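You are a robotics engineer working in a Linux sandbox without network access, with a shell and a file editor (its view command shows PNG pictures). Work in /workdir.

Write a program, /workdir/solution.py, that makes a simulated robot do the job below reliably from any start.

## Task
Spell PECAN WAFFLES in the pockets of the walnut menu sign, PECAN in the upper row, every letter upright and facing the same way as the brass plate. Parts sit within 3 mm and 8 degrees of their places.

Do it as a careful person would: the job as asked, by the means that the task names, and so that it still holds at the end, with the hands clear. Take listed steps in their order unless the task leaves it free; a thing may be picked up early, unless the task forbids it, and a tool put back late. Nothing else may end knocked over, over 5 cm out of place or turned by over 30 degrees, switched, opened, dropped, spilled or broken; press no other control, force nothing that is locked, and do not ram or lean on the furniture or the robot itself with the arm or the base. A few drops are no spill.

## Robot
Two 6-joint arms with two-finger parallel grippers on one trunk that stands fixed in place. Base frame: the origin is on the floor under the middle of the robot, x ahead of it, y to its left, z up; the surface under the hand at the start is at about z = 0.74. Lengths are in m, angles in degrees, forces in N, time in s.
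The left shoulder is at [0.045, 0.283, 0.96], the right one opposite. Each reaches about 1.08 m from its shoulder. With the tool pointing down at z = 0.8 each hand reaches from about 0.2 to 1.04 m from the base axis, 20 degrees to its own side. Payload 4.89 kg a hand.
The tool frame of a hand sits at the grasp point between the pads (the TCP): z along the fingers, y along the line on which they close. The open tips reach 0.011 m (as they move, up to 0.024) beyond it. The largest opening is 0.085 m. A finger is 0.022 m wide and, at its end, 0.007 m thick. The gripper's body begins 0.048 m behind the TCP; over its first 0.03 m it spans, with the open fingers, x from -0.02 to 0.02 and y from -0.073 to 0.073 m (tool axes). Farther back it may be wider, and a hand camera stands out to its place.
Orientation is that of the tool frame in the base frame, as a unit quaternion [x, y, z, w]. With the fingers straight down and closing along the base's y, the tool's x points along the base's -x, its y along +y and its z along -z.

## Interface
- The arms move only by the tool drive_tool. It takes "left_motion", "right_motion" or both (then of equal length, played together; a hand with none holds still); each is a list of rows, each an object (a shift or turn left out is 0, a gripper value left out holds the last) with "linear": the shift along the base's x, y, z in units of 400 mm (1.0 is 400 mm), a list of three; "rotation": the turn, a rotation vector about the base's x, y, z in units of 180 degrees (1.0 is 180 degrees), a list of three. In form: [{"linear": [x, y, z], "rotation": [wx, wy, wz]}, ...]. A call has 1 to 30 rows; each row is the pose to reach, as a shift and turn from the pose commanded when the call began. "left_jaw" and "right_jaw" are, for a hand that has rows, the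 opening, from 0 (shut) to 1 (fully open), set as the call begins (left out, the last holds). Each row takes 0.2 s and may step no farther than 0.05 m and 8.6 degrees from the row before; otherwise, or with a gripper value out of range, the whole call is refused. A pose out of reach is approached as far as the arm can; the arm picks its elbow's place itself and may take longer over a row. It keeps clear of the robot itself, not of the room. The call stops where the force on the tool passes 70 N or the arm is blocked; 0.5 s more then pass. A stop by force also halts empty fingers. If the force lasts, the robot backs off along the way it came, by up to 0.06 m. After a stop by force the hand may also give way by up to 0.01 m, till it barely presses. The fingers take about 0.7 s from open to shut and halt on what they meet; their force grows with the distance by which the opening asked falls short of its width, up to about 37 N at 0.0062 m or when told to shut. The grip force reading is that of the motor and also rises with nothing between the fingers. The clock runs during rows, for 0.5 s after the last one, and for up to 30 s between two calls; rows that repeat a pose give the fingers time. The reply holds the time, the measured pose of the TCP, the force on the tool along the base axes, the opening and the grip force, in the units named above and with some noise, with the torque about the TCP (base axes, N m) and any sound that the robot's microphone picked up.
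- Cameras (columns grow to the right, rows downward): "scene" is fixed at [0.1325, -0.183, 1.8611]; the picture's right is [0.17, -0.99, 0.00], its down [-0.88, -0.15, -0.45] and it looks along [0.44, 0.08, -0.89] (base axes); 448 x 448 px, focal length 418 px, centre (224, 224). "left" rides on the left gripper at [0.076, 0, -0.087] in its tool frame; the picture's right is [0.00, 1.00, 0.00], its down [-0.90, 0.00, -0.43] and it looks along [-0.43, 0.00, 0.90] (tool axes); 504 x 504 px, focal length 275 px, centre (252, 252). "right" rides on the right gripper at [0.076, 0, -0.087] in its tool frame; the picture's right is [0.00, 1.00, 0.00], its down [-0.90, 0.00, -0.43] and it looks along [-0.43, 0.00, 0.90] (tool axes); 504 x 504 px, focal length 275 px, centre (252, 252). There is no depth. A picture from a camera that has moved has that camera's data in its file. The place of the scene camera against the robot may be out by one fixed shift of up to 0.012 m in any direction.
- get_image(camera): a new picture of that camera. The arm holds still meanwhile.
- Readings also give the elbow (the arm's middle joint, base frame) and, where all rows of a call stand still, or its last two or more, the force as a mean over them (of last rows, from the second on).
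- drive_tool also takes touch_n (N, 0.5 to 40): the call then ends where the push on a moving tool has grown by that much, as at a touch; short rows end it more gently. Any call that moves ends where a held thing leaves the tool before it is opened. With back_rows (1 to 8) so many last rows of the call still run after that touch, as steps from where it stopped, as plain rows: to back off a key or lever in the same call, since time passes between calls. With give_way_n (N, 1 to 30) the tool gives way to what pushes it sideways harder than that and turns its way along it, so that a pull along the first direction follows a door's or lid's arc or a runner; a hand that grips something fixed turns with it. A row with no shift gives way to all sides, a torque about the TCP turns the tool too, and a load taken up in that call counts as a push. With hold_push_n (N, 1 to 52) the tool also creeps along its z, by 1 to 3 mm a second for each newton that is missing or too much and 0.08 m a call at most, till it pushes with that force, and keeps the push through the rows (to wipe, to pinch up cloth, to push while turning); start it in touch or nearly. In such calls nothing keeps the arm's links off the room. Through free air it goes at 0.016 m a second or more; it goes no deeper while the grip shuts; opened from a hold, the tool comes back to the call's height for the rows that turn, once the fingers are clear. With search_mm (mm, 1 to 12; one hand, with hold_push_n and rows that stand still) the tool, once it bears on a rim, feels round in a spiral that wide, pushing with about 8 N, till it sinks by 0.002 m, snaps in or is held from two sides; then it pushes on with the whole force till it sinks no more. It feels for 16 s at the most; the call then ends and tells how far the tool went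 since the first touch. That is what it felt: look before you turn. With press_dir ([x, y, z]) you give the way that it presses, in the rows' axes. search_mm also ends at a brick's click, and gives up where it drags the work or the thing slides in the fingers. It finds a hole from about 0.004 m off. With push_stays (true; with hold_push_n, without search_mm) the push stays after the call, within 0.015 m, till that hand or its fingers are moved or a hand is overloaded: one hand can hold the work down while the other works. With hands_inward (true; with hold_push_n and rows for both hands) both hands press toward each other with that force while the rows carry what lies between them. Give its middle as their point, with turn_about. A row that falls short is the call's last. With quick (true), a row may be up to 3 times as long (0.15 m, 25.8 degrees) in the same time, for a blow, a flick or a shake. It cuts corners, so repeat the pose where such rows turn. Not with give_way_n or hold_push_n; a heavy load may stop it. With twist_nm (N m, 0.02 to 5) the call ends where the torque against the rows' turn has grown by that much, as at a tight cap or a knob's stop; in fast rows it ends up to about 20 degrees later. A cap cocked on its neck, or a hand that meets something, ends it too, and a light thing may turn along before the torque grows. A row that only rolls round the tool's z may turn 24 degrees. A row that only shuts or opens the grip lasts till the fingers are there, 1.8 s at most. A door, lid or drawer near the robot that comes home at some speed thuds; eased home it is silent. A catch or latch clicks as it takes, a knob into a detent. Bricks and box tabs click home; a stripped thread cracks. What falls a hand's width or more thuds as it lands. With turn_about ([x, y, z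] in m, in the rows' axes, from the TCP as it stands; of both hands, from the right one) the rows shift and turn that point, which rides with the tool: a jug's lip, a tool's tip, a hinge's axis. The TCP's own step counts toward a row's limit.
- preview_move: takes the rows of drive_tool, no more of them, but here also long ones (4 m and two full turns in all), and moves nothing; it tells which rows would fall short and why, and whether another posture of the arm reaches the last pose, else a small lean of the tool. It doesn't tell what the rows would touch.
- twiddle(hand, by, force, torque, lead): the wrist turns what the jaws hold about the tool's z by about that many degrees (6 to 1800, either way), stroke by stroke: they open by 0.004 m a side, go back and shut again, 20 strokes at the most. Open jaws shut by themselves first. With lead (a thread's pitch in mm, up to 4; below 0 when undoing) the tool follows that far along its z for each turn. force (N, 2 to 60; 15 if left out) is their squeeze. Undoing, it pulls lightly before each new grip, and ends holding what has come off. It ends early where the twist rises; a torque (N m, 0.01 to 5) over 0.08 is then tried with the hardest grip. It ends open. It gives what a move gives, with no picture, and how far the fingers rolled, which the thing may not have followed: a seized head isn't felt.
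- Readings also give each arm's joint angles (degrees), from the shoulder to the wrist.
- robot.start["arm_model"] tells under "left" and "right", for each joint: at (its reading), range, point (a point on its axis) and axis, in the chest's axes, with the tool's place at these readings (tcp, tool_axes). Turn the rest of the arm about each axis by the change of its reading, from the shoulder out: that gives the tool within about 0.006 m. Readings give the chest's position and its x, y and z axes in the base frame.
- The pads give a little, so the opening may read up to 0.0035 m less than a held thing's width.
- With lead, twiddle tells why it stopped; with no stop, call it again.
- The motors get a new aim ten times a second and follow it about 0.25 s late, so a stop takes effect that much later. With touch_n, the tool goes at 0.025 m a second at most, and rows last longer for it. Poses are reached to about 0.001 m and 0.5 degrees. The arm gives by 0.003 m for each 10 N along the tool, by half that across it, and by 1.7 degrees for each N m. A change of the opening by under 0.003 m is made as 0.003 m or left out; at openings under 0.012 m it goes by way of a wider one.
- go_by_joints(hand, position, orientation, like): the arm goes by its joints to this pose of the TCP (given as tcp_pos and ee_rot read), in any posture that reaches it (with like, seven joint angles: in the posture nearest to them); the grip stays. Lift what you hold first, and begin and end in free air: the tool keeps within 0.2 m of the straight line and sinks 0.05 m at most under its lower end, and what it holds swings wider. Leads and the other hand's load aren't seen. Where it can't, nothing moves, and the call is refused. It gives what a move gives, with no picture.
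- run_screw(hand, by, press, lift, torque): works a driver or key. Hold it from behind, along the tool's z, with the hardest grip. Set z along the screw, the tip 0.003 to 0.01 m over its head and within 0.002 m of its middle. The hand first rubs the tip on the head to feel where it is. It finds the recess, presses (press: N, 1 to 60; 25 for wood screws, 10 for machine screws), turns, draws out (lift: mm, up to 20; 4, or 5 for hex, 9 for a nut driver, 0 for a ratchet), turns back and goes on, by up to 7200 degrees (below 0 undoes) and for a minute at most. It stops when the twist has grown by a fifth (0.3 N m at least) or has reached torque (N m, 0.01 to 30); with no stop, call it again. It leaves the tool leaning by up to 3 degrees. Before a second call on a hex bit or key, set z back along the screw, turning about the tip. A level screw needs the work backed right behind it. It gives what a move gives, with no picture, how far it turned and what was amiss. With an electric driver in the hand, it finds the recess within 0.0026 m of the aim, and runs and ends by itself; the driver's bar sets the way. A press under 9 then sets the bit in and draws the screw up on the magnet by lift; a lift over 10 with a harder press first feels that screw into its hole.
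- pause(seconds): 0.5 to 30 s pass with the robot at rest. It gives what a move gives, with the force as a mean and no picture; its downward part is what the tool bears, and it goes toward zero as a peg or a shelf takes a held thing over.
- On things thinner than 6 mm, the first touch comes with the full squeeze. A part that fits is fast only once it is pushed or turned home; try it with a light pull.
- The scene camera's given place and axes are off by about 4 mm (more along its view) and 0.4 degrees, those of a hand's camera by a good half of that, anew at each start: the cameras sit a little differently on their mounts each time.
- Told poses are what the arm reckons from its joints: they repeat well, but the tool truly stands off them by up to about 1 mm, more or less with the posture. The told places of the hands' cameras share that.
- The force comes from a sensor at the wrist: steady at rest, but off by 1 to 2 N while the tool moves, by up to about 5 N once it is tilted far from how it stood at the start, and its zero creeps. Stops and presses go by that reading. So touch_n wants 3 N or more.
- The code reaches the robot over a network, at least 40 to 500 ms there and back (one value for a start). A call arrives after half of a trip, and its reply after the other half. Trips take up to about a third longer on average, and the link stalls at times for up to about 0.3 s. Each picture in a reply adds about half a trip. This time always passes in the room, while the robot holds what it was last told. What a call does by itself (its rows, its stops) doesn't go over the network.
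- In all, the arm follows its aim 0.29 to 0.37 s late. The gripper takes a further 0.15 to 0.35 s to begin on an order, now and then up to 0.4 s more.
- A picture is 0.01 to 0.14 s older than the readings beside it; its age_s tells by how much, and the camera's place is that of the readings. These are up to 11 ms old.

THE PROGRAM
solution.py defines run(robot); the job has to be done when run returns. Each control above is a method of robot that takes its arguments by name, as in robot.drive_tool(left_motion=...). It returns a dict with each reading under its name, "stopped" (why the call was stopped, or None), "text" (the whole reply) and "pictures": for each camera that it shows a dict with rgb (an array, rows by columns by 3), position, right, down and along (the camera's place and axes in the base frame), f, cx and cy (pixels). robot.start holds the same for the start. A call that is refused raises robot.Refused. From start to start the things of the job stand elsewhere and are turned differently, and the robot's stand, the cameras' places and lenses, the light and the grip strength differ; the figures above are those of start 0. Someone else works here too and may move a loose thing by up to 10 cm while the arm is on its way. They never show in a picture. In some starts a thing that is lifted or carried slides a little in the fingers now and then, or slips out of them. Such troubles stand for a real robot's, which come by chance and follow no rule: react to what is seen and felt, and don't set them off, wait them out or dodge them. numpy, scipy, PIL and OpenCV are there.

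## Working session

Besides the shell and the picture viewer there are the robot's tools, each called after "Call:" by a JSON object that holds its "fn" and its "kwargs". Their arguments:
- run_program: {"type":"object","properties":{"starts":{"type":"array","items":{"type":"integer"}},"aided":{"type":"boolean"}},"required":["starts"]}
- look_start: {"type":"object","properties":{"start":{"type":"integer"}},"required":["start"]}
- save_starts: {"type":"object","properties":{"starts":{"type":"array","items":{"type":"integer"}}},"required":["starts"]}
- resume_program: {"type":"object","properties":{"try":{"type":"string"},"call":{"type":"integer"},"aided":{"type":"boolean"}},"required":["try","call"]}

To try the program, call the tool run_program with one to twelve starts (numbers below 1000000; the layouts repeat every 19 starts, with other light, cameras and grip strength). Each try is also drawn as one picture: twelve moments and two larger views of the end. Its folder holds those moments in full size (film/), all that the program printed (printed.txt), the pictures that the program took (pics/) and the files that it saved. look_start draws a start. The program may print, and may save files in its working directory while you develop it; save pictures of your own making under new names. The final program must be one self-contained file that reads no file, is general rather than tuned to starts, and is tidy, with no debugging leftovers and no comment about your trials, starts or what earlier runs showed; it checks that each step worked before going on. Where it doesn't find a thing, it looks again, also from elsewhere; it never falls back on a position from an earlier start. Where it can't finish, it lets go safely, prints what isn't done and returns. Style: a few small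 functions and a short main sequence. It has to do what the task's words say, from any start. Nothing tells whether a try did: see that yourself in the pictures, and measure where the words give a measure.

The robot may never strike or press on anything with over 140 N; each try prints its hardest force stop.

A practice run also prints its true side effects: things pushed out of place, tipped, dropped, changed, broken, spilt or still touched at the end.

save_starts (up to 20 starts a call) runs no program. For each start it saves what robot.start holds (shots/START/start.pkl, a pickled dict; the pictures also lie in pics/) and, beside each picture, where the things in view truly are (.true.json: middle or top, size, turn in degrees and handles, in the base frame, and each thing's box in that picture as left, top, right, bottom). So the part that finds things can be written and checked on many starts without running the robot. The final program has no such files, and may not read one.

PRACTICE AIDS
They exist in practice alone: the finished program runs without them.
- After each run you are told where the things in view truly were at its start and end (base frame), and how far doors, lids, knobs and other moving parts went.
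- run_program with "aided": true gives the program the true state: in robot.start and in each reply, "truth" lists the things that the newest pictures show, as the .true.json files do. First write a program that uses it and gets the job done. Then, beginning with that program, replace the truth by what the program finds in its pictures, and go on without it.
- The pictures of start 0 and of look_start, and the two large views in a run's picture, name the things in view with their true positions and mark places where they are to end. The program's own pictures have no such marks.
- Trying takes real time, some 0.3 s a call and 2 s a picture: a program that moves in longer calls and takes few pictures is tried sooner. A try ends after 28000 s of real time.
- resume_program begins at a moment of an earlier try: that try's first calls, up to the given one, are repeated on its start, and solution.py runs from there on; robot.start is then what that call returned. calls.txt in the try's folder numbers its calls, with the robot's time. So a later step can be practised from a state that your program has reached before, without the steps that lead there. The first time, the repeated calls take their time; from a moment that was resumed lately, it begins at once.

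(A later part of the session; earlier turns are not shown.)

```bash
    """The share of the sign's outline that fits the views, the sign's pose and the error of the camera's mount."""
    def moved(x):
        return nudge(T, np.r_[x[:3], 0, 0, x[3]])

    def misfit(x):
        return np.concatenate([((v.pixels(apply(moved(x), rim[0]), nudge(v.told, fix + x[4:])) - uv) * normal).sum(1)
                               for (v, rim), (uv, normal, _) in zip(rims, found)])

    fix, rims = np.zeros(6), [(v, rim) for v in views if (rim := sign_outline(v, T)).size > 400]
    if not rims:
        return 0, T, fix
    for reach in (14, 10, 7, 5, 3, 2, 2):
        for v, _ in rims:
            v.T = nudge(v.told, fix)
        found = [find_edges(v, T, *rim, reach, 1) for v, rim in rims]
        strong = np.concatenate([contrast > 12 for _, _, contrast in found])
        sigma = np.r_[1, 1, 0.0005 if reach < 3 else 1e-5, 1, 0.004, 0.004, [0.008] * 4]
        x = robust_step(misfit, strong, np.r_[0, 0, T[2, 3] - TABLE_Z, 0, fix], sigma, reach / 3)
        T, fix = moved(x), fix + x[4:]
    return np.mean(strong & (abs(misfit(np.zeros(10))) < 1)), T, fix


def sign_guesses(view):
    """Poses of the sign that would explain a dark patch of its size in the view."""
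    green = cv2.medianBlur(np.uint8(view.rgb[..., 1]), 7)
    for level in range(40, 200, 15):
        for contour in cv2.findContours(np.uint8(green < level), cv2.RETR_LIST, cv2.CHAIN_APPROX_NONE)[0]:
            rays = view.rays(contour[:, 0])
            if len(contour) < 200 or rays[:, 2].max() > -0.3:
                continue
            outline = np.float32(1000 * (view.eye + rays * (TABLE_Z + 0.035 - view.eye[2]) / rays[:, 2:])[:, :2])
            (x, y), (a, b), angle = cv2.minAreaRect(outline)
            if 280 < max(a, b) < 330 and 80 < min(a, b) < 150 and cv2.contourArea(outline) > 0.7 * a * b:
                for back in (0, 180):
                    yield pose((x / 1000, y / 1000, TABLE_Z), turn(UP, angle + 90 * (a > b) + back))


def level_slopes(views, centre, z, n, step):
    """The mean slope of paleness, when the views are laid on the level plane at height z."""
    slope, count = np.zeros((n, n, 2), np.float32), np.zeros((n, n, 1), np.float32)
    for view in views:
        image, seen = view.flatten(pose((*centre[:2], z)), (n * step / 2,) * 2, step)
        pale = np.log(image[..., 2] + 60)
        g = np.dstack([cv2.Sobel(pale, -1, 1, 0), cv2.Sobel(pale, -1, 0, 1)]) / 4
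        slope += g * seen[..., None] / (np.hypot(g[..., :1], g[..., 1:]) + 0.12)
        count += seen[..., None]
    return slope / (np.maximum(count, 1) + 0.5)


def tile_guesses(views, centre, radius, step=0.0015):
    """Poses at which a tile's upper face stands out as a pale rectangle in all views, the clearest first."""
    n = 2 * int(radius / step)
    best, which, poses = np.zeros((n, n), np.float32), np.zeros((n, n), int), []
    shapes = [turn(UP, quarter) @ rest for rest in RESTS for quarter in (0, 90)]
    for height in np.arange(0.015, 0.112, 0.004):
        slope = level_slopes(views, centre, centre[2] + height, n, step)
        for yaw in np.arange(0, 90, 7.5):
            M = cv2.getRotationMatrix2D(((n - 1) / 2,) * 2, yaw, 1)
            gx, gy = cv2.split(cv2.transform(cv2.warpAffine(slope, M, (n, n)), M[:, :2]))
            for R in shapes:
                half = abs(R) @ TILE
                if 2 * half[2] > height + 0.004:
                    continue
                i, j = np.round(half[:2] / step).astype(int)
                sx, sy = cv2.blur(gx, (1, 2 * j - 1)), cv2.blur(gy, (2 * i - 1, 1))
                sides = np.array([np.roll(sx, i, 1), -np.roll(sx, -i, 1), np.roll(sy, j, 0), -np.roll(sy, -j, 0)])
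                score = cv2.warpAffine(0.6 * sides.min(0) + 0.1 * sides.sum(0), M, (n, n), flags=cv2.WARP_INVERSE_MAP)
                better = score > best
                best[better], which[better] = score[better], len(poses)
                poses.append(pose((*centre[:2], centre[2] + height - half[2]), turn(UP, yaw) @ R))
    peaks = np.argwhere((best >= cv2.dilate(best, np.ones((9, 9)))) & (best > 0.2))
    for j, i in sorted(peaks, key=lambda peak: -best[tuple(peak)])[:50]:
        yield pose(np.r_[i - (n - 1) / 2, j - (n - 1) / 2, 0] * step) @ poses[which[j, i]]


def tile_outline(view, T, blockers):
    """Points on a tile's edges that the view shows, the directions along them and outward, and which rim its upper face."""
    X, a, b = TILE_EDGES
    ray, up = apply(inv(T), view.eye) - X, T[2, :3]
    ray /= norm(ray, axis=1, keepdims=True)
    facing_a, facing_b = (a * ray).sum(1), (b * ray).sum(1)
    swap = np.where(np.minimum(facing_a, facing_b) > 0, b @ up > a @ up, facing_b > facing_a)[:, None]
    face, outward = np.where(swap, b, a), np.where(swap, a, b)
    keep = (np.maximum(facing_a, facing_b) > 0.15) & view.shows(apply(T, X * 0.97), blockers)
    return X[keep], np.cross(a, b)[keep], outward[keep], (face @ up > 0.7)[keep]


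def fit_tile(views, T, blockers, sigma, axes=np.eye(3), reaches=(4, 3, 2, 1.5)):
    """The pose that fits the views within sigma of T along the axes, and the shares of upper and other edges that agree."""
    def moved(x):
        return pose(T[:3, 3] + axes @ x[:3], Rotation.from_rotvec(axes @ x[3:]).as_matrix() @ T[:3, :3])

    def misfit(x):
        P = moved(x)
        return np.concatenate([((v.pixels(apply(P, rim[0])) - uv) * normal).sum(1)
                               for (v, rim), (uv, normal, _) in zip(rims, found)])

    offset = np.zeros(6)
    for reach in reaches:
        rims = [(v, rim) for v in views if len((rim := tile_outline(v, T, blockers))[0]) > 10]
        if not rims:
            return T, 0, 0
        found = [find_edges(v, T, *rim[:3], reach, -1.0 * rim[3]) for v, rim in rims]
        upper = np.concatenate([rim[3] for _, rim in rims])
        strong = np.concatenate([contrast > 6 for _, _, contrast in found])
        x = robust_step(misfit, strong * np.where(upper, 1, 0.5), offset, np.array(sigma), reach / 2)
        agree = strong & (abs(misfit(x)) < 0.9)
        T, offset = moved(x), offset + x
    return T, agree[upper].sum() / (upper.sum() + 3), agree[~upper].sum() / ((~upper).sum() + 3)


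class Tile:
    """A tile's pose as a plain box, and what was read on the front and top that each of its four flips would have."""

    def __init__(self, T):
        self.T = T
        self.matches, self.weights, self.seen = np.zeros((4, 2, 26)), np.full((4, 2), 1e-9), np.zeros((4, 2))
        self.looks, self.failed = [], []

    def clarity(self, eye, f, blockers):
        """How well a camera at eye could read each of those faces; 1 is good enough."""
        faces = np.array([[self.T @ flip @ label.T for label in LABELS] for flip in FLIPS])
        ray = faces[..., :3, 3] - eye
        pixels = f * np.maximum((ray * faces[..., :3, 2]).sum(2), 0) / (ray * ray).sum(2)
        probes = np.array([[(*np.multiply(p, label.half), -0.001, 1) for p in product((-0.5, 0, 0.5), repeat=2)]
                           for label in LABELS])
        covered = hidden(eye, (probes @ faces.transpose(0, 1, 3, 2))[..., :3].reshape(-1, 3), blockers)
        return (pixels / [label.needs for label in LABELS]) ** 2 * (1 - covered.reshape(4, 2, -1).mean(2)) ** 3

    def read(self, view, blockers):
        clarity = self.clarity(view.eye, view.f, blockers)
        for i, j in np.argwhere(clarity > 0.05):
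            image, seen = view.flatten(self.T @ FLIPS[i] @ LABELS[j].T, LABELS[j].half, LABELS[j].step)
            paper = cv2.morphologyEx(image[..., 1], cv2.MORPH_CLOSE, np.ones((13, 13)))
            ink = 1 - image[..., 1] / (paper + 1)
            spread = np.sqrt((ink[2:-2, 2:-2].var() + 0.035 ** 2) * ink[2:-2, 2:-2].size)
            match = np.array([cv2.matchTemplate(ink, glyph, cv2.TM_CCORR).max() for glyph in LABELS[j].glyphs]) / spread
            quality = min(clarity[i, j], 2) * seen.mean() ** 8
            self.matches[i, j] += quality ** 2 * match
            self.weights[i, j] += quality ** 2
            self.seen[i, j] = max(self.seen[i, j], min(quality, 1))

    @property
    def evidence(self):
        """By flip and letter: a matching glyph counts for it, a blank face against it."""
        return (self.seen[..., None] * (self.matches / self.weights[..., None] - 0.35)).sum(1)

    @property
    def pose(self):
        return self.T @ FLIPS[self.evidence.max(1).argmax()]

    @property
    def letter(self):
        """The letter, or None while it or the way the tile lies is in doubt."""
        letters, flips = np.sort(self.evidence.max(0)), np.sort(self.evidence.max(1))
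        sure = letters[-1] > 0.3 and letters[-1] - letters[-2] > 0.05 and flips[-1] - flips[-2] > 0.2
        return ALPHABET[self.evidence.max(0).argmax()] if sure else None

    def doubt(self, letter):
        """How much better another letter matches than this one."""
        return self.evidence.max() - self.evidence[:, ALPHABET.index(letter)].max()


# ---------------------------------------------------------------- moving

DOWN = np.diag([-1.0, 1.0, -1.0])
OPEN = 0.085


def hand_down(p, yaw=0.0, lean=0.0):
    """A tool pose whose camera looks along yaw, with the fingers leaning that way."""
    return pose(p, turn(UP, yaw) @ turn(-Y_AXIS, lean) @ DOWN)


class Arm:
    def __init__(self, robot, side):
        self.robot, self.side, self.outward = robot, side, 1 if side == 'left' else -1
        self.base = np.add(robot.start['arm_model'][side]['point'][0], robot.start['chest position'])
        self.note(robot.start)
        self.mount = inv(self.T) @ camera_pose(robot.start['pictures'][side])
        self.f = robot.start['pictures'][side]['f']
        self.fix, self.sign = np.zeros(6), None
        self.home = hand_down((0.45, 0.47 * self.outward, TABLE_Z + 0.31))

    def note(self, reply):
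        self.T = pose(reply[self.side + '_tcp_pos'], Rotation.from_quat(reply[self.side + '_ee_rot']).as_matrix())
        self.width, self.stopped = reply[self.side + '_width'], reply['stopped']
        self.reply = reply  #dev

    def posture(self, T):
        """For a tool pose: the heading of the arm, the roll of its wrist, its stretch and its wrist's housing."""
        wrist = T[:3, 3] - 0.242 * T[:3, 2] - self.base
        plane = heading(wrist) + self.outward * np.degrees(np.arcsin(min(0.127 / norm(wrist[:2]), 1)))
        across = turn(UP, plane)[:, 1]
        link = np.cross(T[:3, 2], across)
        link /= norm(link)
        roll = heading((-link @ T[:3, 0], -link @ T[:3, 1]))
        housing = pose(self.base + wrist - 0.1 * link + 0.06 * self.outward * across,
                       np.c_[link, across, np.cross(link, across)])
        return plane, roll, norm(wrist - 0.1 * link - across * (across @ wrist)), (housing, np.array([0.055, 0.12, 0.055]))

    def reaches(self, T):
        """Whether the arm reaches this pose, and the height at which it travels there."""
        postures = [self.posture(P) for P in (T, raised(T, max(TABLE_Z + CARRY_HEIGHT - T[2, 3], 0)))]
        return all(abs(roll) < 163 and 0.25 < stretch < 0.803 for _, roll, stretch, _ in postures)

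    def boxes(self, T, opening, play=0.0):
        return placed(T, gripper(opening, play) + [CAMERA]) + [self.posture(T)[3]]

    def coordinates(self, T):
        """Place, lean and yaw of a tool pose, the yaw being counted the way that the wrist can roll."""
        lean = Rotation.align_vectors([T[:3, 2]], [-UP])[0]
        middle = sum(self.posture(T)[:2])
        yaw = middle + (heading(-lean.inv().apply(T[:3, 0])) - middle + 180) % 360 - 180
        return np.r_[T[:3, 3], lean.as_rotvec(degrees=True), yaw]

    def move(self, T, speed=0.22, **options):
        """Go to T in a straight line, easing in and out; False if something stopped the hand."""
        start = self.coordinates(self.T)
        way = self.coordinates(T) - start
        n = int(np.ceil(1.5 * max(norm(way[:3]) / (0.2 * speed), (norm(way[3:6]) + abs(way[6])) / 8, 0.1)))
        t = np.r_[0:n + 1, n] / n
        path = [pose(q[:3], turn(q[3:6], 1) @ turn(UP, q[6]) @ DOWN) for q in start + np.outer(t * t * (3 - 2 * t), way)]
        for i in range(0, len(path) - 1, 21):
            rows = [{'linear': list((P[:3, 3] - path[i][:3, 3]) / 0.4),
                     'rotation': list(Rotation.from_matrix(P[:3, :3] @ path[i][:3, :3].T).as_rotvec() / np.pi)}
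                    for P in path[i + 1:i + 22]]
            self.note(self.robot.drive_tool(**{self.side + '_motion': rows}, **options))
            if self.stopped:
                print('     stop:', self.stopped[:110], np.round((self.T - T)[:3, 3] * 1e3, 1), self.reply[self.side + '_wrist_force'])  #dev
                return False
        return True

    def rise(self, height):
        return self.T[2, 3] > TABLE_Z + height - 0.003 or self.move(raised(self.T, TABLE_Z + height - self.T[2, 3]))

    def travel(self, T, height=LOOK_HEIGHT):
        """Go up to the height over the table, and across until over T; False if the hand did not get there."""
        over = raised(T, max(TABLE_Z + height - T[2, 3], 0))
        for _ in range(2):
            if not (self.rise(height) and self.move(over)):
                return False
            distance, angle = apart(self.T, over)
            if distance < 0.003 and angle < 1.5:
                return True
            print('     short', distance, angle)  #dev
        return False

    def jaw(self, opening):
        self.note(self.robot.drive_tool(**{self.side + '_motion': [{}], self.side + '_jaw': min(opening / OPEN, 1.0)}))

    def look(self):
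        picture = self.robot.get_image(camera=self.side)['pictures'][self.side]
        self.T = camera_pose(picture) @ inv(self.mount)
        LOG.append((self.side, picture, self.fix, self.T, self.width, __import__('sys')._getframe(1).f_code.co_name))  #dev
        return View(picture, self.fix, placed(self.T, gripper(self.width)))


# ---------------------------------------------------------------- knowing where things are

class Bench:
    """The arms, the sign with the holders beside it, and the tiles found so far."""

    def __init__(self, robot):
        self.arms = [Arm(robot, 'right'), Arm(robot, 'left')]
        self.sign, self.tiles = None, []

    def take(self, arm):
        """Get the other arm out of this one's way."""
        for other in self.arms:
            if other is not arm and apart(other.T, other.home)[0] > 0.02 and not other.travel(other.home):
                raise Stuck(f'the {other.side} arm cannot get out of the way')
        return arm

    def nearest_arm(self, point):
        return min(self.arms, key=lambda arm: norm(point - arm.base))

    def obstacles(self, but=None):
        return placed(self.sign, BASES + SIGN + HOLDERS) + [(t.T, TILE) for t in self.tiles if t is not but]

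    def views_from(self, arm, stations):
        """A view from each station, or from as near to it as the arm reaches."""
        views = []
        if self.take(arm).width < OPEN - 0.005:
            arm.jaw(OPEN)
        for T in stations:
            towards = np.r_[(arm.base - T[:3, 3])[:2], 0]
            nearer = [P for k in range(12) if arm.reaches(P := pose(0.02 * k * towards) @ T)]
            if nearer and arm.travel(nearer[0]):
                views.append(arm.look())
        return views

    def find_sign(self):
        """Find the sign with each hand's camera, which also tells how that camera sits on its mount."""
        for x, y in ((0.68, -0.05), (0.6, 0.05), (0.75, -0.2), (0.75, 0.2), (0.5, -0.25), (0.5, 0.25), (0.85, 0)):
            views = self.views_from(self.nearest_arm((x, y, 1)), [hand_down((x, y, TABLE_Z + 0.31))])
            guesses = [guess for view in views for guess in sign_guesses(view)]
            share, self.sign, _ = max((fit_sign(views, T) for T in guesses), key=lambda fit: fit[0], default=(0, None, None))
            if share > 0.85 and all(self.calibrate(arm) for arm in self.arms):
                return
        raise Stuck('the sign was not found')

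    def calibrate(self, arm):
        aside = -0.03 * arm.outward
        stations = [((0, 0, 0.19), -90, 0), ((0, aside, 0.2), -90, 25), ((0.03, 0, 0.16), 0, 0),
                    ((-0.04, 0, 0.15), 0, 30), ((0, aside, 0.2), 90, 25), ((0, 0, 0.19), 90, 0)]
        views = self.views_from(arm, [self.sign @ hand_down(*station) for station in stations])
        share, arm.sign, arm.fix = fit_sign(views, self.sign)
        print('cal', arm.side, round(share, 2), arm.sign[:3, 3].round(4), heading(arm.sign[:3, 0]).round(2), (arm.fix[:3] * 1e3).round(1))  #dev
        if share < 0.8 or len(views) < 4:
            return False
        self.sign = arm.sign
        return True

    def ground(self, X):
        """The height of whatever is fixed under each point, and the depth of the pockets in it."""
        local = apply(inv(self.sign), X)
        top, depth = np.zeros(len(X)), np.zeros(len(X))
        for boxes, pocket in ((BASES, 0), (HOLDERS, HOLDER_DEPTH), (SIGN, SIGN_DEPTH)):
            for P, half in boxes:
                over = (abs(local - P[:3, 3]) < half)[:, :2].all(1)
                top[over], depth[over] = P[2, 3] + half[2], pocket
        return top + self.sign[2, 3], depth

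    def settled(self, T):
        """T levelled and set down on what is under it, or None if the tile does not rest level there."""
        k = abs(T[2, :3]).argmax()
        (top,), (depth,) = self.ground(T[None, :3, 3])
        z = min(np.array([top, top - depth]) + TILE[k], key=lambda z: abs(z - T[2, 3]))
        if abs(T[2, k]) < np.cos(np.radians(4.5)) or abs(z + 0.001 - T[2, 3]) > 0.0045:
            return None
        return pose((*T[:2, 3], z), Rotation.align_vectors([UP], [T[:3, k] * np.sign(T[2, k])])[0].as_matrix() @ T[:3, :3])

    def measure(self, views, T, blockers):
        """The pose of a tile at about T from several views, or None if there is none."""
        T, upper, other = fit_tile(views, T, blockers, [0.01] * 3 + [0.05, 0.05, 0.3])
        level = self.settled(T)
        if level is not None:
            T, upper, other = fit_tile(views, level, blockers, (0.005, 0.005, 1e-6, 1e-6, 1e-6, 0.1), reaches=(2.5, 1.5))
        points = apply(T, TILE_EDGES[0])
        rests = level is not None or abs((points[:, 2] - self.ground(points)[0]).min()) < 0.004
        shown = sum(view.shows(T[None, :3, 3] + 0.02 * UP, blockers)[0] for view in views)
        return T if rests and shown >= 2 and upper > 0.5 and upper + other > 1.05 else None

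    def scan(self, centre, stations, radius):
        """Look over a part of the bench, given in the sign's frame, and bring the list of tiles up to date."""
        centre = apply(self.sign, (*centre, 0))
        views = self.views_from(self.nearest_arm(centre), [self.sign @ hand_down((*p, 0.21)) for p in stations])
        for tile in list(self.tiles):
            blockers = self.obstacles(tile)
            clear = [view for view in views if view.shows(apply(tile.T, TILE_EDGES[0]), blockers).mean() > 0.6]
            if len(clear) >= 2 and self.measure(views, tile.T, blockers) is None:
                print('     gone', describe(self, tile))  #dev
                self.tiles.remove(tile)
        for guess in tile_guesses(views, centre, radius):
            T = self.measure(views, guess, self.obstacles()) if self.vacant(guess, 0.008) else None
            if T is not None and self.vacant(T, 0.003):
                self.tiles.append(Tile(T))
        for tile, view in product(self.tiles, views):
            if not tile.letter:
                tile.read(view, self.obstacles(tile))
        print('scan', ' '.join(describe(self, t) for t in self.tiles if norm((t.T[:3, 3] - centre)[:2]) < radius * 1.3))  #dev

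    def vacant(self, T, overlap):
        return not self.tiles or gap([(T, TILE)], [(t.T, TILE) for t in self.tiles]) > -overlap

    def survey(self):
        """Find the tiles in and around both holders."""
        for side in (1, -1):
            stations = [(-0.08, 0.08), (0.07, 0.2), (-0.08, 0.27), (0.07, 0.35), (-0.08, 0.45), (0.07, 0.5)]
            self.scan((-0.03, 0.3 * side), [(x, y * side) for x, y in stations], 0.3)

    def search(self, point, turned=0):
        """Look for tiles around a point, from four sides."""
        centre = apply(inv(self.sign), point)[:2]
        self.scan(centre, [centre + turn(UP, turned + k)[:2, :2] @ (0.06, 0.06) for k in (0, 90, 180, 270)], 0.2)

    def confirm(self, tile, view):
        """Bring a tile's pose up to date from one close view; False if it is not where it was."""
        blockers = self.obstacles(tile)
        T, upper, other = fit_tile([view], tile.T, blockers, (0.005, 0.005, 1e-6, 1e-6, 1e-6, 0.1), reaches=(6, 4, 2.5, 2))
        print('     confirm %.2f/%.2f' % (upper, other), np.round((T - tile.T)[:2, 3] * 1e3, 1), round(apart(T, tile.T)[1], 1))  #dev
        if upper < 0.55 or upper + other < 1:
            return False
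        tile.T = T
        tile.read(view, blockers)
        return True

    def lose(self, tile, point):
        self.tiles.remove(tile)
        self.search(point)

    def examine(self, tile):
        """Look at the tile from where its unread faces show best."""
        arm, blockers, centre = self.nearest_arm(tile.T[:3, 3]), self.obstacles(), tile.T[:3, 3]
        open_flips = tile.evidence.max(1, keepdims=True) > tile.evidence.max() - 0.3
        options = []
        for yaw, elevation, distance in product(range(0, 360, 20), (35, 48, 62), (0.18, 0.22, 0.28)):
            eye = centre + turn(UP, yaw) @ turn(Y_AXIS, elevation) @ (-distance, 0, 0)
            clarity = np.minimum(tile.clarity(eye, arm.f, self.obstacles(tile)), 1.5)
            gain = (clarity * (1.1 - tile.seen) * open_flips).sum() * all(norm(eye - old) > 0.05 for old in tile.looks)
            options += [(gain - 0.001 * lean, eye, hand_down(eye, yaw, lean) @ pose(-arm.mount[:3, 3])) for lean in (0, 20)]
        for _, eye, T in sorted(options, key=lambda option: -option[0]):
            if arm.reaches(T) and gap(arm.boxes(T, OPEN), blockers) > 0.01:
                tile.looks.append(eye)
                self.take(arm).jaw(OPEN)
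                if arm.travel(T) and arm.move(T, touch_n=5) and not self.confirm(tile, arm.look()):
                    self.lose(tile, centre)
                print('  examined', describe(self, tile))  #dev
                return
        tile.looks.append(centre)

    def sits_in(self, tile, pocket):
        distance, angle = apart(tile.pose, self.sign @ pocket)
        return distance < 0.003 and angle < 6

    def filled(self, letter, pocket):
        return any(self.sits_in(tile, pocket) and tile.letter == letter for tile in self.tiles)

    def tile_for(self, letter, pocket):
        """The best tile to use for a pocket; tiles in doubt are examined, and the table is searched if there is none."""
        places = [(x, y) for x in (-0.2, 0.02, 0.24) for y in (-0.45, -0.15, 0.15, 0.45)]
        for _ in range(40):
            spare = [t for t in self.tiles if not any(t.letter == l and self.sits_in(t, P) for l, P in POCKETS)]
            known = [t for t in spare if t.letter == letter]
            if known:
                return min(known, key=lambda t: apart(t.T, self.sign @ pocket)[0] + len(t.failed) + (t.pose[2, 2] < 0.9))
            unsure = sorted((t for t in spare if not t.letter and t.doubt(letter) < 0.15),
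                            key=lambda t: (len(t.looks) >= 3, -t.evidence[:, ALPHABET.index(letter)].max()))
            if unsure and len(unsure[0].looks) >= 3:
                return unsure[0]
            if unsure:
                self.examine(unsure[0])
            elif places:
                self.search(apply(self.sign, (*places.pop(0), 0)), 30)
            else:
                break
        return None


# ---------------------------------------------------------------- handling tiles

def holds(bench, tile, T):
    """The cost of each pair of arm and grip with which the tile can be taken or set down at T."""
    obstacles, costs = bench.obstacles(tile), {}
    for arm, (i, grip) in product(bench.arms, enumerate(GRIPS)):
        tool = T @ grip.T
        if tool[2, 2] < -0.55 and arm.reaches(tool):
            room = gap(arm.boxes(tool, grip.width, 0.008), obstacles)
            _, roll, stretch, _ = arm.posture(tool)
            if room > 0.001:
                costs[arm, i] = grip.cost + 100 * max(0.006 - room, 0) + 0.1 * (roll / 160) ** 2 + 0.2 * stretch
    return costs


def stopovers(bench, tile):
    """Poses in which the tile could be set down on free table in front of the sign, to be gripped anew."""
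    others = [t.T[:3, 3] for t in bench.tiles if t is not tile] + [T[:3, 3] for T in tile.failed if np.ndim(T)]
    spots = [apply(bench.sign, (x, y, 0)) for x in (-0.17, -0.22) for y in (0, 0.1, -0.1, 0.2, -0.2)]
    spot = max(spots, key=lambda p: min([norm(p - q) for q in others] + [0.13]))
    rests = [np.eye(3)] + [turn(axis, angle) for axis in (X_AXIS, Y_AXIS) for angle in (90, -90)]
    return [pose(spot + UP * (abs(R[2]) @ TILE), bench.sign[:3, :3] @ turn(UP, yaw) @ R)
            for R in rests for yaw in (0, 90, 180, 270)]


def next_step(bench, tile, pocket):
    """Arm, grip and stopover (None for the pocket) of the first step on the cheapest way to the pocket."""
    def cheapest(here, onward):
        return min(((1 + cost + there[key] + rest, key, T) for T, there, rest in onward for key, cost in here.items()
                    if key in there), key=lambda step: step[0], default=(np.inf, None, None))

    start = {key: cost + 0.7 * sum(key == old for old in tile.failed if not np.ndim(old) and old)
             for key, cost in holds(bench, tile, tile.pose).items()}
    finish = {key: cost for key, cost in holds(bench, tile, bench.sign @ pocket).items() if GRIPS[key[1]].T[2, 2] < -0.99}
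    onward = [(None, finish, 0)] if tile.letter else []
    if cheapest(start, onward)[0] > 2:
        stops = [(T, holds(bench, tile, T)) for T in stopovers(bench, tile)]
        for _ in range(3):
            onward += [(T, here, cheapest(here, onward + [(None, finish, 0)])[0]) for T, here in stops]
    cost, key, stop = cheapest(start, onward)
    return (*key, stop) if cost < np.inf else None


def pick(bench, tile, arm, grip):
    """Take the tile, checking its place twice on the way down; True if it is in the fingers."""
    reading = tile.letter, tile.evidence.max(1).argmax()
    roomy = gap(arm.boxes(tile.pose @ grip.T, grip.width, 0.02), bench.obstacles(tile)) > 0.0025
    bench.take(arm).rise(LOOK_HEIGHT)
    arm.jaw(grip.width + (0.02 if roomy else 0.009))
    if not arm.travel(tile.pose @ grip.T, LOOK_HEIGHT + 0.02):
        return False
    for lift in (0.034, 0):
        if not bench.confirm(tile, arm.look()):
            bench.lose(tile, tile.T[:3, 3])
            return False
        if reading != (tile.letter, tile.evidence.max(1).argmax()):
            return False
        if not lift:
            arm.move(raised(tile.pose @ grip.T, arm.T[2, 3] - (tile.pose @ grip.T)[2, 3]))
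        if not arm.move(raised(tile.pose @ grip.T, lift), 0.03, touch_n=5):
            return False
    arm.jaw(0)
    print('     grip', arm.width, arm.reply[arm.side + '_grasp_force'], arm.reply[arm.side + '_wrist_force'], np.round((inv(tile.pose @ grip.T) @ arm.T)[:3, 3] * 1e3, 1))  #dev
    in_hand(arm, inv(grip.T))  #dev
    if abs(arm.width + 0.001 - grip.width) > 0.004:
        arm.jaw(grip.width + 0.009)
        return False
    return True


def in_hand(arm, expected):
    """The tile's pose in the tool frame as the hand's camera sees it, or None if it does not show."""
    view = arm.look()
    sigma = (0.004, 0.0005, 0.004, 0.01, 0.1, 0.01)
    T, upper, other = fit_tile([view], arm.T @ expected, [], sigma, arm.T[:3, :3], (8, 5, 3, 2))
    d = inv(arm.T) @ T @ inv(expected)  #dev
    print('     in hand %.2f/%.2f' % (upper, other), np.round((inv(arm.T) @ T - expected)[:3, 3] * 1e3, 1), Rotation.from_matrix(d[:3, :3]).as_rotvec(degrees=True).round(1))  #dev
    return inv(arm.T) @ T if upper + other > 1 else expected


def set_down(arm, held, target, depth, width):
    """Lower the held tile by feel to the target, which lies so deep in a pocket; True if it was let go there."""
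    for shift in ((0, 0), (0, 0), (0, 1.5), (0, -1.5), (1.5, 0), (-1.5, 0)):
        aim = target @ pose((*np.array(shift) / 1000, 0))
        if not arm.travel(aim @ inv(held), CARRY_HEIGHT) or arm.width < width - 0.006:
            return False
        held = in_hand(arm, held)
        tool = aim @ inv(held)
        if arm.move(raised(tool, depth + 0.05)) and arm.move(raised(tool, depth + 0.004), 0.03, touch_n=5):
            arm.move(raised(tool, -0.003), 0.012, touch_n=5)
        print('     down', np.round((arm.T - tool)[:3, 3] * 1e3, 1), arm.reply[arm.side + '_wrist_force'], arm.width)  #dev
        if arm.width > width - 0.006 and arm.T[2, 3] < tool[2, 3] + 0.004:
            arm.jaw(width + 0.009)
            return True
    return False


def shift_tile(bench, tile, pocket):
    """Bring the tile one step nearer to the pocket, and see where it ends."""
    step = next_step(bench, tile, pocket)
    if step is None:
        print('  no step')  #dev
        return bench.lose(tile, tile.T[:3, 3])
    arm, i, stop = step
    print('  step', describe(bench, tile), arm.side, 'grip', i, round(GRIPS[i].width, 3), 'lean', round(np.degrees(np.arccos(-min(1, max(-1, (tile.pose @ GRIPS[i].T)[2, 2]))))), 'pocket' if stop is None else 'stop up %.0f' % stop[2, 2], 't', arm.reply['clock'])  #dev
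    if not pick(bench, tile, arm, GRIPS[i]):
        tile.failed.append((arm, i))
        return
    target = arm.sign @ pocket if stop is None else stop
    if not set_down(arm, inv(GRIPS[i].T), target, SIGN_DEPTH * (stop is None), GRIPS[i].width):
        point = arm.T[:3, 3]
        if arm.width > 0.008:
            raise Stuck('a tile would not go down')
        return bench.lose(tile, point)
    tile.T, tile.looks, tile.failed = target @ inv(tile.pose) @ tile.T, [], []
    arm.rise(LOOK_HEIGHT)
    if not bench.confirm(tile, arm.look()):
        bench.lose(tile, target[:3, 3])


def fill(bench, letter, pocket):
    for _ in range(10):
        if bench.filled(letter, pocket):
            return
        tile = bench.tile_for(letter, pocket)
        if tile is None:
            return
        shift_tile(bench, tile, pocket)


LOG = []  #dev
def describe(bench, t):  #dev
    P = inv(bench.sign) @ t.pose  #dev
    k = abs(P[2, :3]).argmax()  #dev
    return '%s%s(%d,%d,%d%s)' % (t.letter or ALPHABET[t.evidence.max(0).argmax()].lower(), ['_=', '<>', '^v'][k][int(P[2, k] < 0)].replace('^', ''), *np.round(P[:3, 3] * 1e3), '' if abs(P[2, k]) > .999 else ',tilt%d' % np.degrees(np.arccos(abs(P[2, k]))))  #dev
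def run(robot):
    bench = Bench(robot)
    try:
        bench.find_sign()
        bench.survey()
        for letter, pocket in POCKETS:
            fill(bench, letter, pocket)
    except (Stuck, robot.Refused) as trouble:
        print('Stopped:', trouble)
    finally:  #dev
        __import__('pickle').dump({'log': LOG, 'sign': bench.sign, 'signs': [a.sign for a in bench.arms], 'tiles': [t.T for t in bench.tiles]}, open('log.pkl', 'wb'))  #dev
    for arm in bench.arms:
        arm.travel(arm.home)
    missing = [letter for letter, pocket in POCKETS if bench.sign is None or not bench.filled(letter, pocket)]
    print('Not done: ' + ' '.join(missing) if missing else 'The sign reads PECAN WAFFLES.')
E
python3 - <<'E'
s=open('/workdir/src.py').read()
s=s.replace("self.looks, self.failed = [], []","self.looks, self.failed, self.refused = [], [], []")
s=s.replace("[T[:3, 3] for T in tile.failed if np.ndim(T)]","tile.refused")
s=s.replace("""{key: cost + 0.7 * sum(key == old for old in tile.failed if not np.ndim(old) and old)
             for key, cost in holds(bench, tile, tile.pose).items()}""","{key: cost + 0.7 * tile.failed.count(key) for key, cost in holds(bench, tile, tile.pose).items()}")
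open('/workdir/src.py','w').write(s)
E
./build.sh dev; python3 -c "
import time;t=time.time()
import solution as s;print(time.time()-t,len(s.GRIPS))"; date
```

```text
848 solution.py
0.8583157062530518 64
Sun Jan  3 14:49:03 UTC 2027
```

Call:
{"fn": "run_program", "kwargs": {"starts": [1]}}

```text
start 1: the program ran to its end; ended at 271 s after 106 calls; force stops 0; side effects: letter w1 is still touched; picture: runs/009_start1/film.png
truly, at the start (base frame, m): letter a tile middle [0.7, 0.445, 0.747], turned 165.0 degrees; letter a tile middle [0.767, 0.407, 0.767], turned -4.0 degrees; letter c tile middle [0.657, 0.301, 0.775], turned 94.0 degrees; letter e tile middle [0.758, 0.353, 0.809], turned -89.0 degrees; letter e tile middle [0.759, 0.297, 0.809], turned -89.0 degrees; letter f tile middle [0.76, 0.241, 0.809], turned -89.0 degrees; letter f tile middle [0.761, 0.185, 0.809], turned -89.0 degrees; letter l tile middle [0.697, -0.258, 0.781], turned -89.0 degrees; letter n tile middle [0.63, -0.292, 0.775], turned 110.0 degrees; letter p tile middle [0.59, -0.39, 0.757], turned -27.0 degrees; letter s tile middle [0.77, -0.312, 0.809], turned -89.0 degrees; letter w tile middle [0.772, -0.424, 0.809], turned -89.0 degrees; letter r tile middle [0.769, -0.256, 0.809], turned -89.0 degrees; walnut menu sign middle [0.706, -0.037, 0.778], turned -89.0 degrees; letter b tile middle [0.688, 0.24, 0.781], turned -89.0 degrees; sign board middle [0.749, -0.036, 0.744], turned -89.0 degrees
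truly, at the end (base frame, m): letter a tile middle [0.7, 0.445, 0.747], turned 165.0 degrees; letter a tile middle [0.767, 0.407, 0.767], turned -4.0 degrees; letter c tile middle [0.657, 0.301, 0.775], turned 94.0 degrees; letter e tile middle [0.758, 0.353, 0.809], turned -89.0 degrees; letter e tile middle [0.759, 0.297, 0.809], turned -89.0 degrees; letter f tile middle [0.76, 0.241, 0.809], turned -89.0 degrees; letter f tile middle [0.761, 0.185, 0.809], turned -89.0 degrees; letter l tile middle [0.697, -0.258, 0.781], turned -89.0 degrees; letter n tile middle [0.63, -0.292, 0.775], turned 110.0 degrees; letter p tile middle [0.59, -0.39, 0.757], turned -27.0 degrees; letter s tile middle [0.77, -0.312, 0.809], turned -89.0 degrees; letter w tile middle [0.45, -0.47, 1.023], turned 180.0 degrees; letter o tile middle [0.699, -0.37, 0.781], turned -89.0 degrees; letter t tile middle [0.771, -0.368, 0.809], turned -89.0 degrees; letter b tile middle [0.688, 0.24, 0.781], turned -89.0 degrees; right letter holder middle [0.735, -0.341, 0.77], turned -89.0 degrees
cal right 0.97 [ 0.7066 -0.0363  0.7406] 0.83 [ 1.1 -1.1 -0.5]
cal left 0.98 [ 0.7063 -0.0353  0.74  ] 0.96 [-1.5 -0.7  0.3]
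scan a_(2,482,7) B(-14,277,41) C(-45,337,35) A(68,442,27) F(58,277,69) E(58,333,69) E(58,388,69) F(58,220,69)
scan p<(-123,-353,17) O(-13,-334,41) S(59,-278,69) N(-81,-255,35) L(-13,-222,41) T(59,-334,69) W(60,-390,69) R(60,-222,69)
  step W(60,-390,69) right grip 2 0.014 lean 0 pocket t 139.8
     confirm 0.92/0.88 [-0.4  0.7] 0.7
     confirm 0.79/0.93 [-0.2  0.1] 0.1
     grip 0.0147 41.3 [-0.3, 0.3, 0.4] [ 0.3 -0.1 -0.4]
     in hand 0.83/0.94 [-1.4 -0.4  1.1] [-0.4 -2.1  0.2]
     in hand 0.65/0.80 [-2.3 -0.5  4.6] [-0.1  0.1  0. ]
     stop: stopped in row 10 (right hand): the force on the tool changed by as much as was asked; the commanded pose now  [-0.1  0.9 12.4] [0.5, 2.2, 1.0]
     down [-0.1  0.9  9.4] [0.5, 2.2, 1.0] 0.0147
     in hand 0.78/0.80 [-1.3 -0.2 -1.7] [ 0.2 -3.5  0.2]
     stop: stopped in row 10 (right hand): the force on the tool changed by as much as was asked; the commanded pose now  [ 0.3 -0.1 14.7] [0.2, 0.0, 1.2]
     down [ 0.3 -0.1 11.7] [0.2, 0.0, 1.2] 0.0147
     in hand 0.78/0.80 [ 0.2 -0.  -0.4] [-0.  -0.   0.2]
     stop: stopped in row 9 (right hand): the force on the tool changed by as much as was asked; the commanded pose now l [ 0.  -0.4 15. ] [0.1, -0.6, 0.7]
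     down [ 0.  -0.4 12. ] [0.1, -0.6, 0.7] 0.0147
     in hand 0.78/0.82 [ 0.4  0.  -0.3] [-0.1  0.3  0.2]
     stop: stopped in row 9 (right hand): the force on the tool changed by as much as was asked; the commanded pose now l [-0.4 -0.  15.6] [0.2, -0.2, 1.5]
     down [-0.4 -0.  12.6] [0.2, -0.2, 1.5] 0.0147
     in hand 0.78/0.82 [ 0. -0. -0.] [0.  0.  0.1]
     stop: stopped in row 9 (right hand): the force on the tool changed by as much as was asked; the commanded pose now l [ 0.   0.1 15.5] [-0.3, 0.3, 0.6]
     down [ 0.   0.1 12.5] [-0.3, 0.3, 0.6] 0.0147
     in hand 0.83/0.84 [-0. -0.  0.] [0.1 0.  0.1]
     stop: stopped in row 9 (right hand): the force on the tool changed by as much as was asked; the commanded pose now l [ 0.3  0.1 15.4] [0.3, -0.1, 1.0]
     down [ 0.3  0.1 12.4] [0.3, -0.1, 1.0] 0.0147
Stopped: a tile would not go down
Not done: W A F F L E S P E C A N
```

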